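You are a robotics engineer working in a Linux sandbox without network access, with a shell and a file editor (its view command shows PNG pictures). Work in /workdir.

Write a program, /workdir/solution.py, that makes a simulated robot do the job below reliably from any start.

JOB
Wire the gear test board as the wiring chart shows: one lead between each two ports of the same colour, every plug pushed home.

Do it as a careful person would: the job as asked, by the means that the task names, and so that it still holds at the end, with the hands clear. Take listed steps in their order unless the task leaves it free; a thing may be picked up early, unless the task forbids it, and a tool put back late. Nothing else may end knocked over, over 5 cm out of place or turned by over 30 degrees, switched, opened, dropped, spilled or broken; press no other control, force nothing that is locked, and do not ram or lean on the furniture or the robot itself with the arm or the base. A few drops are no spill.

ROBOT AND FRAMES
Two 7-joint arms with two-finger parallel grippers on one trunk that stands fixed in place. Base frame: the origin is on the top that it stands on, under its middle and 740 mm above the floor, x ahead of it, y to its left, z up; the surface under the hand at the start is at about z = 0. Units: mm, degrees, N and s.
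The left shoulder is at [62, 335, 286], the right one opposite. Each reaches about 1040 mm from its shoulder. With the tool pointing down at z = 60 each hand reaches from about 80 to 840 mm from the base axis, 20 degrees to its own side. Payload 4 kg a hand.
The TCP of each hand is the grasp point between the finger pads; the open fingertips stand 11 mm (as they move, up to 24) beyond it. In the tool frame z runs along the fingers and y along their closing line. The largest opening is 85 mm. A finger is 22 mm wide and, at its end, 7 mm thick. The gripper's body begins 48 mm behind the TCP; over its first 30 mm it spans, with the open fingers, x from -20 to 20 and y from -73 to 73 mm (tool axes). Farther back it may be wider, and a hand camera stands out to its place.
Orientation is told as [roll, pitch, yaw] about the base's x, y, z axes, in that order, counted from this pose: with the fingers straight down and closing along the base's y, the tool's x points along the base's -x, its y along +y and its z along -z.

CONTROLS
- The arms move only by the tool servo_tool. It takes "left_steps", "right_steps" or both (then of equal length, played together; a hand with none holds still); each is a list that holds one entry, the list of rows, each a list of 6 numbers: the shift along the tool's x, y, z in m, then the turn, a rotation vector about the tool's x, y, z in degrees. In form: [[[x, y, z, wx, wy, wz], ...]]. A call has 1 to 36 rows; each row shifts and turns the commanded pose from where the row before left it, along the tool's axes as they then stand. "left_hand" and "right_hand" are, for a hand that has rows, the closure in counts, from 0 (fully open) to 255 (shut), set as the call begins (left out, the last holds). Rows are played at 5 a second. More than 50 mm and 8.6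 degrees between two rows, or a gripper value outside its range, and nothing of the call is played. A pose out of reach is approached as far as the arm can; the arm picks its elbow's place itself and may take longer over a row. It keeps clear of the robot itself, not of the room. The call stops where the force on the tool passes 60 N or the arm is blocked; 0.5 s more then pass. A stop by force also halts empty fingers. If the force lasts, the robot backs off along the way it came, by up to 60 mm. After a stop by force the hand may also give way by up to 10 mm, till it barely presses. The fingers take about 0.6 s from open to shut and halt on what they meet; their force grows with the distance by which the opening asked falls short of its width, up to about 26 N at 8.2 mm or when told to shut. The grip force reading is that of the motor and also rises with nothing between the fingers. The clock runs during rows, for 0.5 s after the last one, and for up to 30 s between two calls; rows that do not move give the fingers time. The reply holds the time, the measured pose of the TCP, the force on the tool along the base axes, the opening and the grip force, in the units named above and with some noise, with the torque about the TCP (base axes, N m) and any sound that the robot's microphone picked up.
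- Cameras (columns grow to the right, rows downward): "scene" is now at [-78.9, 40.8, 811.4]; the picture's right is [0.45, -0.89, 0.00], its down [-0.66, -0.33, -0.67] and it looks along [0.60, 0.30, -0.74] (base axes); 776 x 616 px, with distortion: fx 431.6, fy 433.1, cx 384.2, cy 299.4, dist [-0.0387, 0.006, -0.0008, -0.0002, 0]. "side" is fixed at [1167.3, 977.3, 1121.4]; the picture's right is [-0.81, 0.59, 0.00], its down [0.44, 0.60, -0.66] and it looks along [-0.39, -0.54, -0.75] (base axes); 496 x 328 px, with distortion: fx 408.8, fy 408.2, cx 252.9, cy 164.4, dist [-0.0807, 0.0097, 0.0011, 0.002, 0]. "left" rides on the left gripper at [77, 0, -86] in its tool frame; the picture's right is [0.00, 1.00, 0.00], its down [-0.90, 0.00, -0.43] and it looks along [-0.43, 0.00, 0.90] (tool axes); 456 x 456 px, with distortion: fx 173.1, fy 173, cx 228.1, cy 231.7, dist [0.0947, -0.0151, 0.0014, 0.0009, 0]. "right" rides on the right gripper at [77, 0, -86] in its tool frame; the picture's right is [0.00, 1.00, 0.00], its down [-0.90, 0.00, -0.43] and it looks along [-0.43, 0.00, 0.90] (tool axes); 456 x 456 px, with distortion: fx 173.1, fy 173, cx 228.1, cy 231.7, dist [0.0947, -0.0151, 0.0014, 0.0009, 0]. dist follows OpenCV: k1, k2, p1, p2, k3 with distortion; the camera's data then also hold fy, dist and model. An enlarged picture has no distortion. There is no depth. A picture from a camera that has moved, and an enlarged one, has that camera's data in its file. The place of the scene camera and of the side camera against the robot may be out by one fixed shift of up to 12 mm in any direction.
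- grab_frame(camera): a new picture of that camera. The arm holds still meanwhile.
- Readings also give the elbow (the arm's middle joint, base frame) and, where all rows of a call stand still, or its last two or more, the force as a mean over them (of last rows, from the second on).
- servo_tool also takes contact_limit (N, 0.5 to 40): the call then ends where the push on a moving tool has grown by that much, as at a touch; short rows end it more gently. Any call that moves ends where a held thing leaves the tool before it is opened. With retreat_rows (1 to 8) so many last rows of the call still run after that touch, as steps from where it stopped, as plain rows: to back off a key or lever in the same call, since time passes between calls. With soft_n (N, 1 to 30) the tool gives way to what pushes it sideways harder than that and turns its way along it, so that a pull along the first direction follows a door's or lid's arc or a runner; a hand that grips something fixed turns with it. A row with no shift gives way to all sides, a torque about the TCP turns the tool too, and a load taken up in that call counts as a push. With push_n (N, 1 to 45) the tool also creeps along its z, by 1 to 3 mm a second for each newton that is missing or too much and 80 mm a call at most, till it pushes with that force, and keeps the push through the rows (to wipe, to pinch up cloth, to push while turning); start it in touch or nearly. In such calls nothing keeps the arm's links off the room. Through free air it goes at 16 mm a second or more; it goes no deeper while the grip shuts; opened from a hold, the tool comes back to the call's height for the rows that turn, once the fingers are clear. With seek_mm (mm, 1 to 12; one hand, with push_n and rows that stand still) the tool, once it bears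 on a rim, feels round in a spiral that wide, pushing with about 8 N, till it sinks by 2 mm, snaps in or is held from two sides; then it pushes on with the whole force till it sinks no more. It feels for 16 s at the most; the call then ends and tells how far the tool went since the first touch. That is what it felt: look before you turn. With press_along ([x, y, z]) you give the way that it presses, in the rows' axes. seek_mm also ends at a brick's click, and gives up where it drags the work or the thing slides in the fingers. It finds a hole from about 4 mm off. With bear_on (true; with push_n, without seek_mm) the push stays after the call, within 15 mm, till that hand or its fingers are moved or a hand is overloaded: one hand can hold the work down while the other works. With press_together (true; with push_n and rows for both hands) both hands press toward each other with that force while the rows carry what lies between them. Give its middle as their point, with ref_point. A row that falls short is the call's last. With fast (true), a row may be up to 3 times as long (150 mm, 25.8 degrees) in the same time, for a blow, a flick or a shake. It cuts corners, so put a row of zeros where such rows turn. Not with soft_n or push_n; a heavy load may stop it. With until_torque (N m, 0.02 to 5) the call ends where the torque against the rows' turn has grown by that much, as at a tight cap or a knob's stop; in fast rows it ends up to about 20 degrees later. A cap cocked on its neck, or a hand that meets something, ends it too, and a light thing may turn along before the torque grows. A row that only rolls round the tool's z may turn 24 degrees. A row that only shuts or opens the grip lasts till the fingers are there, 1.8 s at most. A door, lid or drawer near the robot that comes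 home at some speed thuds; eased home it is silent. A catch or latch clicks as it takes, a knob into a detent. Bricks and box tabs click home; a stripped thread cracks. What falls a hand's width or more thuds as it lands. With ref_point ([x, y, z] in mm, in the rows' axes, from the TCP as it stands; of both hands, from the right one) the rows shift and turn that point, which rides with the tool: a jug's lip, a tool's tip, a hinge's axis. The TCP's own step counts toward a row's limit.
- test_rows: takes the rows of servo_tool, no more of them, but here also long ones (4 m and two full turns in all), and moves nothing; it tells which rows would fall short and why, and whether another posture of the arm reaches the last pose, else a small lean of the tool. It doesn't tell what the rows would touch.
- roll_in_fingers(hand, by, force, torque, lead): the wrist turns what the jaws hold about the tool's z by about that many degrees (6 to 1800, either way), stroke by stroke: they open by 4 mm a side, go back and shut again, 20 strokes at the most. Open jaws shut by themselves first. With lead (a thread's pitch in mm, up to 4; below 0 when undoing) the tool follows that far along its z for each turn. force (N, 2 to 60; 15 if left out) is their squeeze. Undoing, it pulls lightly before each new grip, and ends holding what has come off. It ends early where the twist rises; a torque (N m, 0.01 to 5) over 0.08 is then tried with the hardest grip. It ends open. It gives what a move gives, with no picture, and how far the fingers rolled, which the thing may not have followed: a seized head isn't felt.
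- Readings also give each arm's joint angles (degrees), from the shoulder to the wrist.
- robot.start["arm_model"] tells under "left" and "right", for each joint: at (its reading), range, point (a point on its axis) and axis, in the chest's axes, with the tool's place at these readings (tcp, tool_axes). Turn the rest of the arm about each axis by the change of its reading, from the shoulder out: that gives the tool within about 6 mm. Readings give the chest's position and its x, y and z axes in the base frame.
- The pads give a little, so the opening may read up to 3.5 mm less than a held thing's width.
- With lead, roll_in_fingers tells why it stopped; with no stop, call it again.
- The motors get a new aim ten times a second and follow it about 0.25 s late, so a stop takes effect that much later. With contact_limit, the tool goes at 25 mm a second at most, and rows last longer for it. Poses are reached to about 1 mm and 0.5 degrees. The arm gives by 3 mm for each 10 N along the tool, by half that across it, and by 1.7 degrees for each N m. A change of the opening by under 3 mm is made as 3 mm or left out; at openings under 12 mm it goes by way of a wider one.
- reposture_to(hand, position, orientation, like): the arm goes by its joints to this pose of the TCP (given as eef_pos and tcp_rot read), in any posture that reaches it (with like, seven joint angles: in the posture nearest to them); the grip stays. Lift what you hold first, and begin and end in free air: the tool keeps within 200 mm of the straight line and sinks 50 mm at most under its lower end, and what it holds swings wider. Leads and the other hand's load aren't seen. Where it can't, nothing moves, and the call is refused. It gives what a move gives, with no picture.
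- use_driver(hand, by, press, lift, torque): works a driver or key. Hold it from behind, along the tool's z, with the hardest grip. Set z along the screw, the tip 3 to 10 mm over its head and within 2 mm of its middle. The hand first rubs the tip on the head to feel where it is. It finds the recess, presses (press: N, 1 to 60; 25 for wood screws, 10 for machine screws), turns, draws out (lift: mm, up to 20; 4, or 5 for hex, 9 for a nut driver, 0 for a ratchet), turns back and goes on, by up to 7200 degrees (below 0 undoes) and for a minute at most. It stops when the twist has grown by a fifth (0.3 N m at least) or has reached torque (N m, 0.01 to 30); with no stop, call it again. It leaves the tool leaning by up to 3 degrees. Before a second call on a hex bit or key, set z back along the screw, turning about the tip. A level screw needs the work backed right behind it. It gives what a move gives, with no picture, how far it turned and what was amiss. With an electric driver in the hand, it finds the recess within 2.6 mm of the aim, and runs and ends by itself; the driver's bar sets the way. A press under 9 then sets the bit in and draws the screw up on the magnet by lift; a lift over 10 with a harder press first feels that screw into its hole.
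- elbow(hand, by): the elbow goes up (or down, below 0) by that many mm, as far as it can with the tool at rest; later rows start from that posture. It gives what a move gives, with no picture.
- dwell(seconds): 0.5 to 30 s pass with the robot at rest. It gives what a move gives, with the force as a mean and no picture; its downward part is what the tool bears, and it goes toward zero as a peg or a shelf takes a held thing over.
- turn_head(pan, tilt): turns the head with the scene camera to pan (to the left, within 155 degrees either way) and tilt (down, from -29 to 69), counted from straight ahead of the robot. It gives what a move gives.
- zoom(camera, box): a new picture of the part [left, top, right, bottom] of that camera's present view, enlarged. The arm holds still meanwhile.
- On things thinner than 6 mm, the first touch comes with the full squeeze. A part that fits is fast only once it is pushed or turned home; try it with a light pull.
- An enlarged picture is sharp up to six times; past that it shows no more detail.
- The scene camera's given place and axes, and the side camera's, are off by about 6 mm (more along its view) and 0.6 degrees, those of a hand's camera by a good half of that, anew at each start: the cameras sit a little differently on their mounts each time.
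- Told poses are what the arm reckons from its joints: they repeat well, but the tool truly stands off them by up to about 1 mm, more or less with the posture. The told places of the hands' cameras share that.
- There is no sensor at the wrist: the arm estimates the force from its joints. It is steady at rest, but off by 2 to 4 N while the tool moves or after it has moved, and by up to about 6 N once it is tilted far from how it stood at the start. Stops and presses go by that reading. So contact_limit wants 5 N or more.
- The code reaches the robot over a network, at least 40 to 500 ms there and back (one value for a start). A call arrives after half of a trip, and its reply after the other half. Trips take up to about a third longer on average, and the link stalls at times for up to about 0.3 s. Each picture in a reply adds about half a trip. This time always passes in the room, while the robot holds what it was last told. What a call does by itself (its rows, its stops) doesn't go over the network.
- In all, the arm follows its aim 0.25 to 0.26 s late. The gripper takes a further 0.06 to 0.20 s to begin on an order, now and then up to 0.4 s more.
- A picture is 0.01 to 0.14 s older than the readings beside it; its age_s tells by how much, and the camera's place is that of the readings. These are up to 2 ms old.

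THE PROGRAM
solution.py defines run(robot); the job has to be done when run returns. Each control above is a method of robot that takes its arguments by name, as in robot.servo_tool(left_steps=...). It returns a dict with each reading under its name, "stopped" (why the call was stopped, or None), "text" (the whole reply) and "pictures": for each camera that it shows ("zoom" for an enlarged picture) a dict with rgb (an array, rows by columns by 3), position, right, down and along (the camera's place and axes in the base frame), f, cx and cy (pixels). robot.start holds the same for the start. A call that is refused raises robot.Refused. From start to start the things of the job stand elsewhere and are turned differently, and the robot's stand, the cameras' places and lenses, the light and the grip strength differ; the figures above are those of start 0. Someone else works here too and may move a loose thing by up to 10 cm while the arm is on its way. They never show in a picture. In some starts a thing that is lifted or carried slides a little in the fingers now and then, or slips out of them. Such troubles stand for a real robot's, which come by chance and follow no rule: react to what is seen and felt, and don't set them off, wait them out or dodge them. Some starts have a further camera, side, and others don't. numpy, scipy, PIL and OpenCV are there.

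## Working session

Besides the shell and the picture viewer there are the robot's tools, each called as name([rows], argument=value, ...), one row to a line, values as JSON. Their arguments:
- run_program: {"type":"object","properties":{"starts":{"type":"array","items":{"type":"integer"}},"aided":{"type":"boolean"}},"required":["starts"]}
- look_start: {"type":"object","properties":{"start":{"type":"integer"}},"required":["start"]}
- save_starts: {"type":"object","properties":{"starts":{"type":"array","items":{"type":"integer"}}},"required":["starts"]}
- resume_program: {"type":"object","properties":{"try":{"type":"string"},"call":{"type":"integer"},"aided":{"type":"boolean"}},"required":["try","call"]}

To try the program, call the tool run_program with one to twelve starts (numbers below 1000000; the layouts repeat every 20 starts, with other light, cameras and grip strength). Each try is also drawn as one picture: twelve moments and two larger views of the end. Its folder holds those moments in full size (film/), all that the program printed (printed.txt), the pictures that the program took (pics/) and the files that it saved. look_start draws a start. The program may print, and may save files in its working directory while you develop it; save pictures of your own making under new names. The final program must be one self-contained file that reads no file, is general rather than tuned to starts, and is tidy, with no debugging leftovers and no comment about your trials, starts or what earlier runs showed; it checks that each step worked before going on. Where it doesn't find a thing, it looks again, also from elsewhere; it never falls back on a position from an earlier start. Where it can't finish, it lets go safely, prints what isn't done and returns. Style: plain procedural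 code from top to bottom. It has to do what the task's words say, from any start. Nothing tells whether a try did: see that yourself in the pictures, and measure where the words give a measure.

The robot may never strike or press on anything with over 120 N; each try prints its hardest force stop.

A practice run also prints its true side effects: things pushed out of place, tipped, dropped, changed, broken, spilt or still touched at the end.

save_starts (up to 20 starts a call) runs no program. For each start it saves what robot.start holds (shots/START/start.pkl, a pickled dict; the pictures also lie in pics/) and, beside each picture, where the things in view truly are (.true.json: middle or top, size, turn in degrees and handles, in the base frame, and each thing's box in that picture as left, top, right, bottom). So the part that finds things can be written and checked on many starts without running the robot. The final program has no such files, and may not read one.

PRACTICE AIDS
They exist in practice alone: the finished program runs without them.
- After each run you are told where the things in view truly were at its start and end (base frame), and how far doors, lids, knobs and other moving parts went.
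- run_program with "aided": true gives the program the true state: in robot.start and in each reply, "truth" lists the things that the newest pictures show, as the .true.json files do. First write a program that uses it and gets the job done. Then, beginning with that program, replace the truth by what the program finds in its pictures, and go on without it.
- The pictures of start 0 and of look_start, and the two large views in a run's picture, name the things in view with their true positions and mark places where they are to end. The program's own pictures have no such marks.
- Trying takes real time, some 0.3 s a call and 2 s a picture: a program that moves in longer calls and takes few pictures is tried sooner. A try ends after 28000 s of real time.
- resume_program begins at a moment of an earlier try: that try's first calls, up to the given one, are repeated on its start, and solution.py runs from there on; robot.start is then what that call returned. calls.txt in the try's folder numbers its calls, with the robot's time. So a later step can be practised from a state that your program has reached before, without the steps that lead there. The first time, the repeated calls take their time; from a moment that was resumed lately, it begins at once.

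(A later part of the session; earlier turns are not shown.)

View /workdir/v/l1.png

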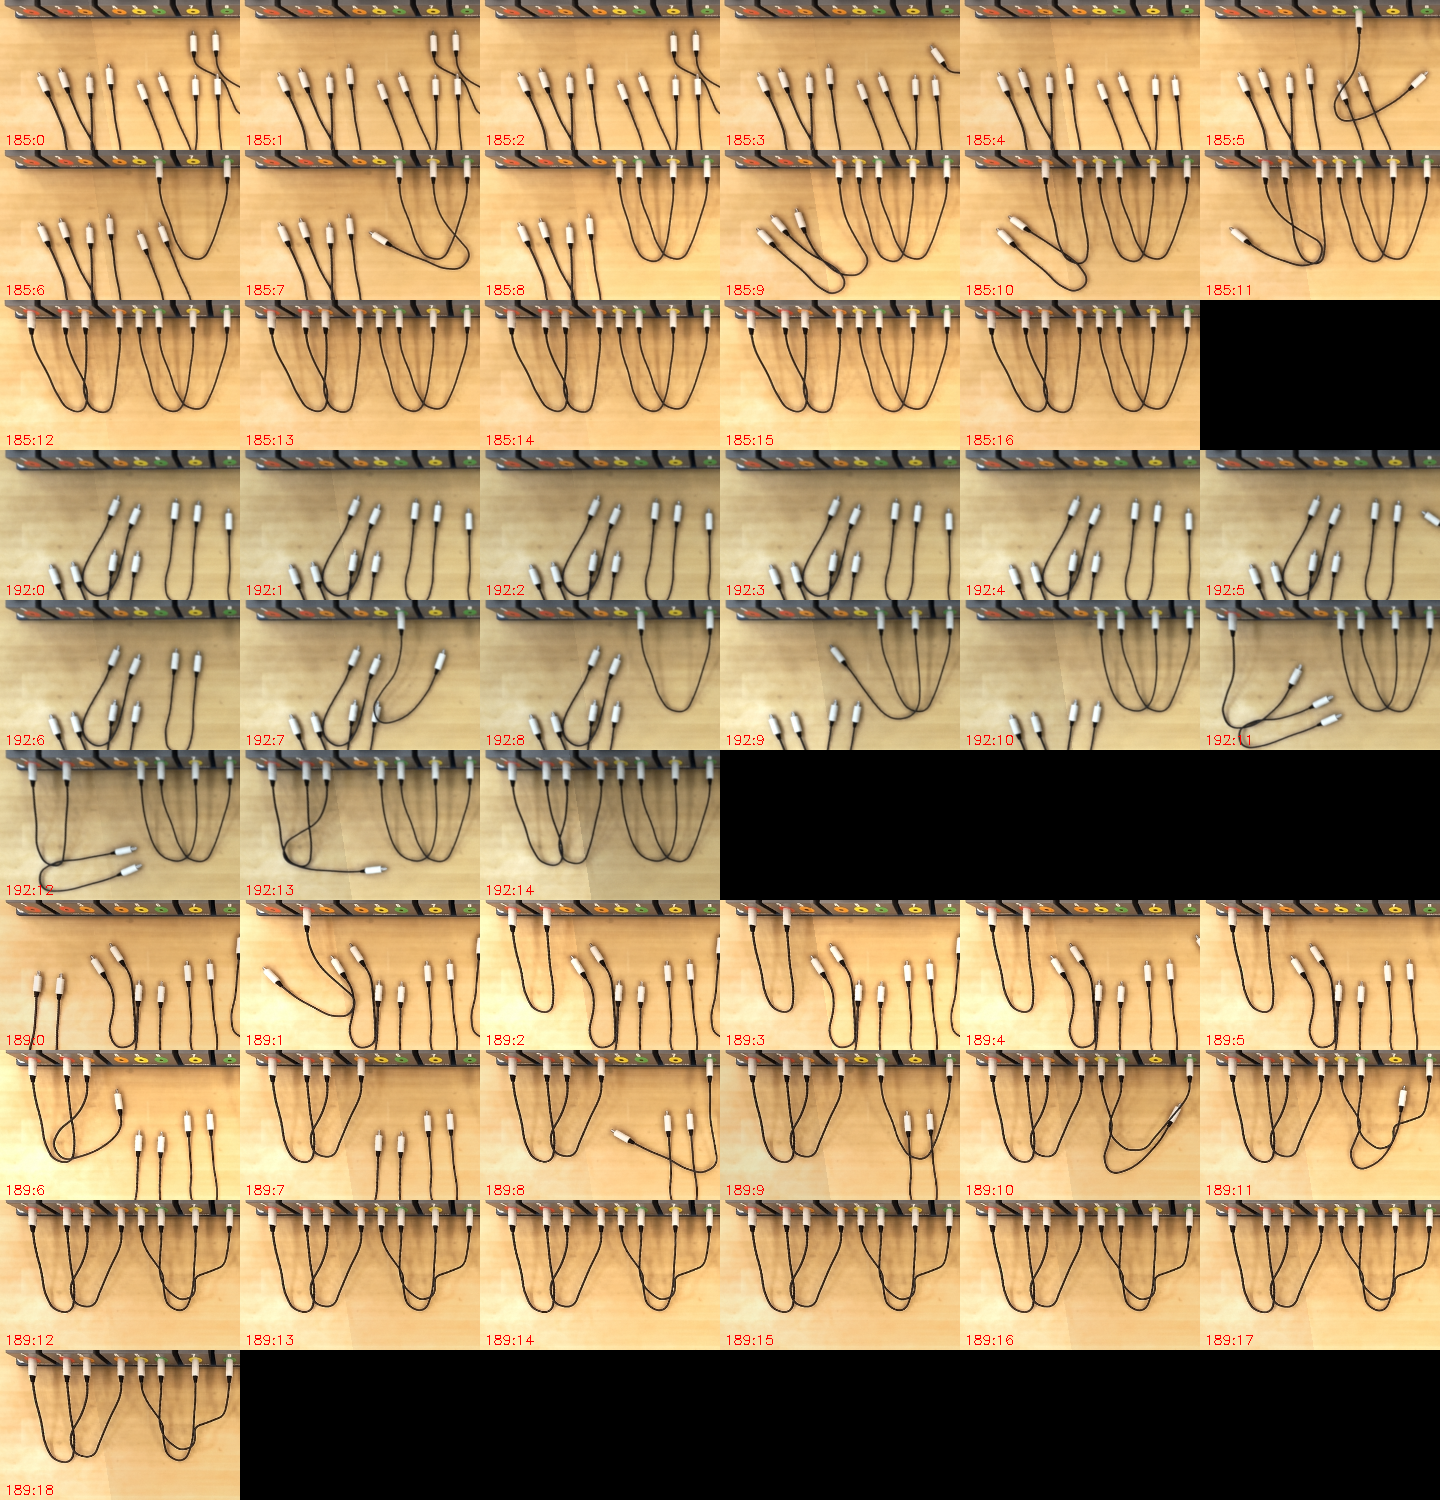

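View /workdir/v/l2.png

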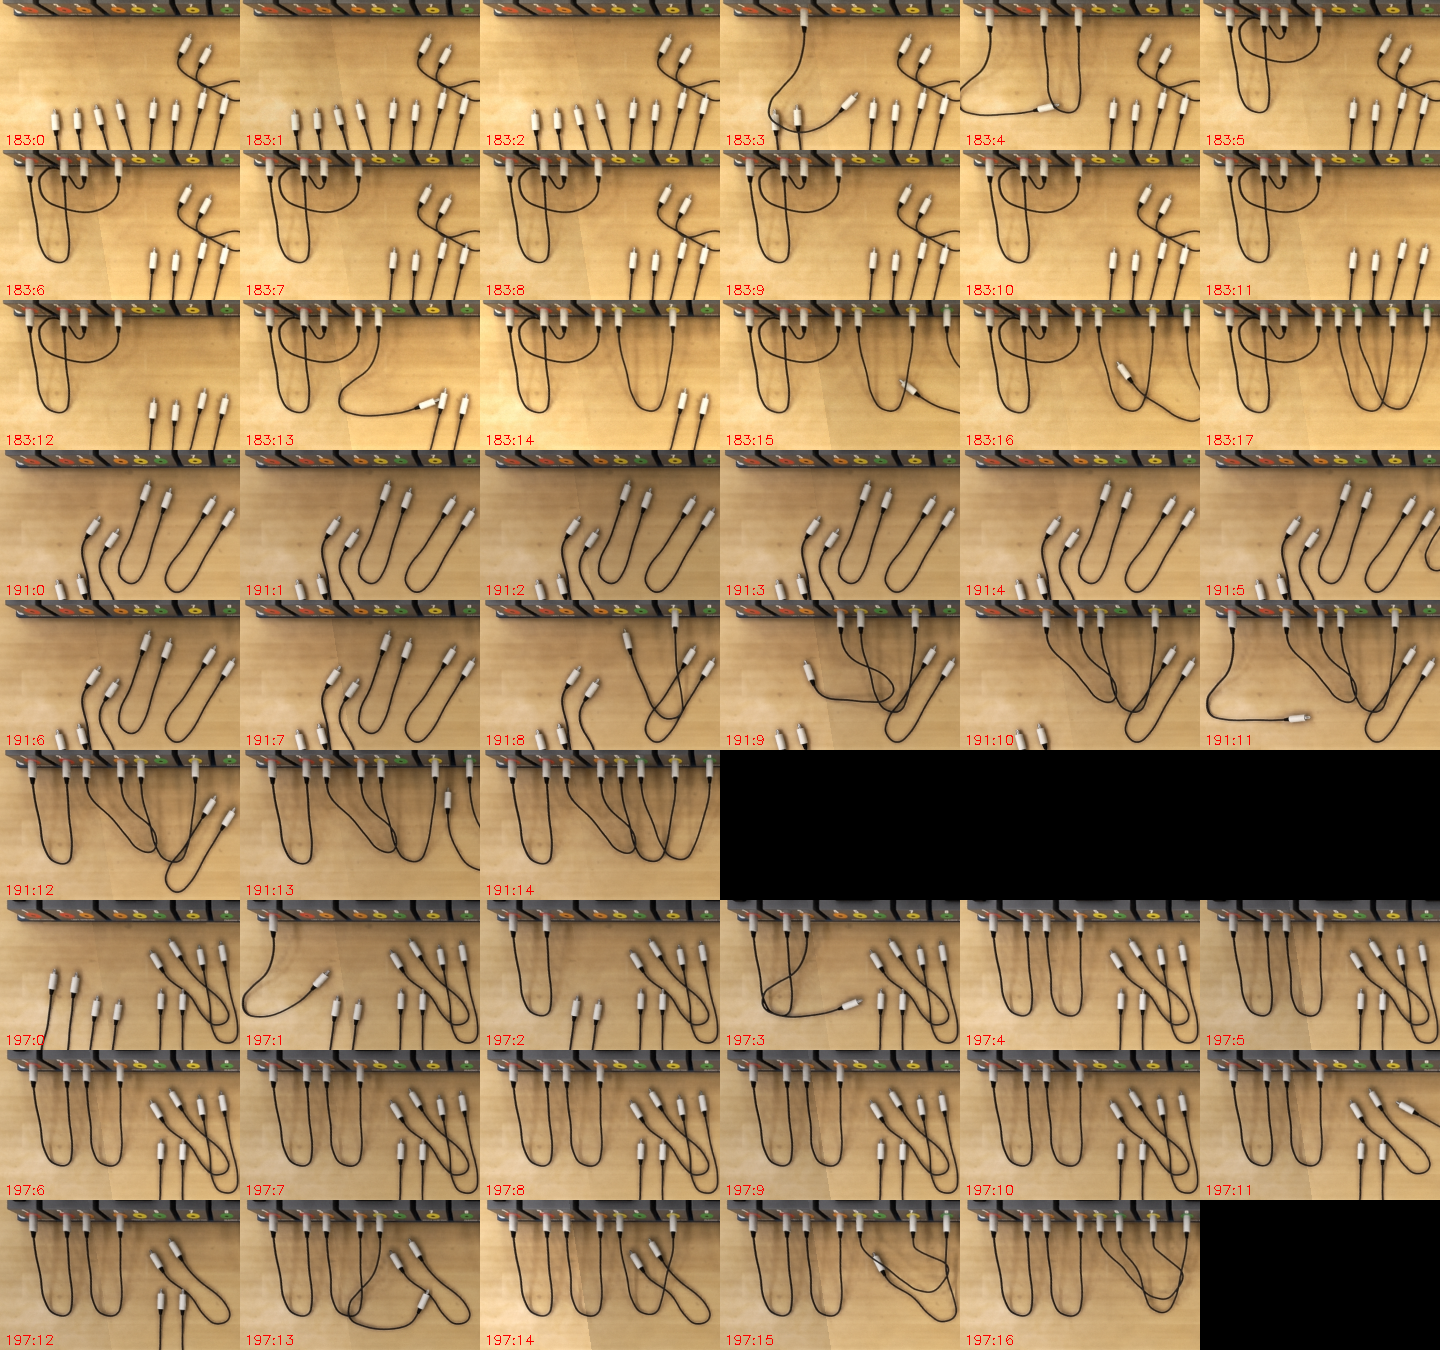

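View /workdir/v/c187.png

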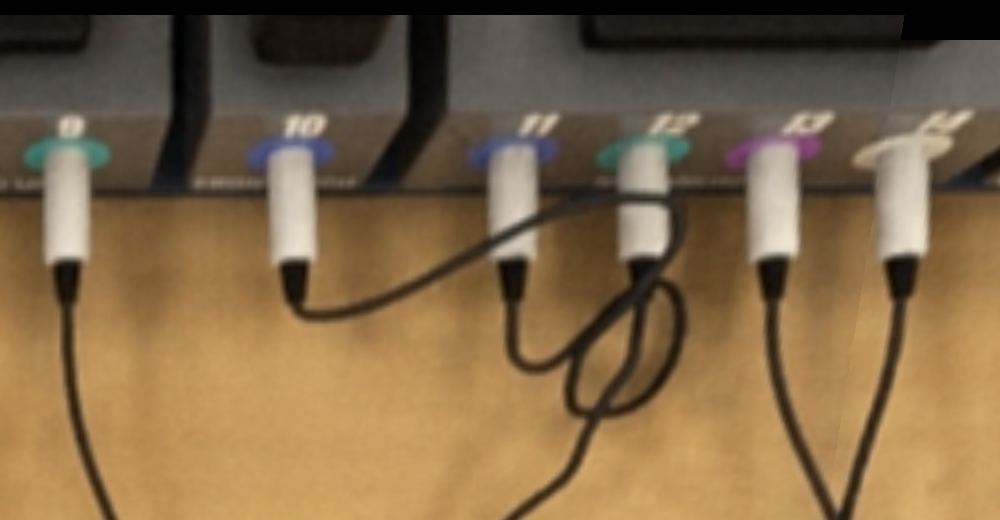

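```bash
cd /workdir && md5sum solution.py runs/038_start*/solution.py | awk '{print $1}' | sort | uniq -c; grep -n "^import\|^from" solution.py; grep -n "open(\|truth\|pickle\|imwrite\|np.load\|np.save" solution.py; grep -n "print(" solution.py; cat runs/038_start*/printed.txt | sort | uniq -c
```

```text
     13 7ef758b75e116973730f7e90c64725ab
9:import itertools
10:from collections import Counter
11:from contextlib import suppress
12:from types import SimpleNamespace
14:import cv2
15:import numpy as np
16:from scipy.ndimage import map_coordinates
17:from scipy.optimize import least_squares, minimize
18:from scipy.spatial.distance import cdist
19:from scipy.spatial.transform import Rotation
1346:            print("The arms could not be brought into their working posture.")
1350:            print("The board's ports were not found.")
1352:        print("The robot refused a move:", refusal)
1355:    print(f"Not done: no plug is home in ports {open_ports}." if open_ports else "All leads are wired and pushed home.")
     12 All leads are wired and pushed home.
```

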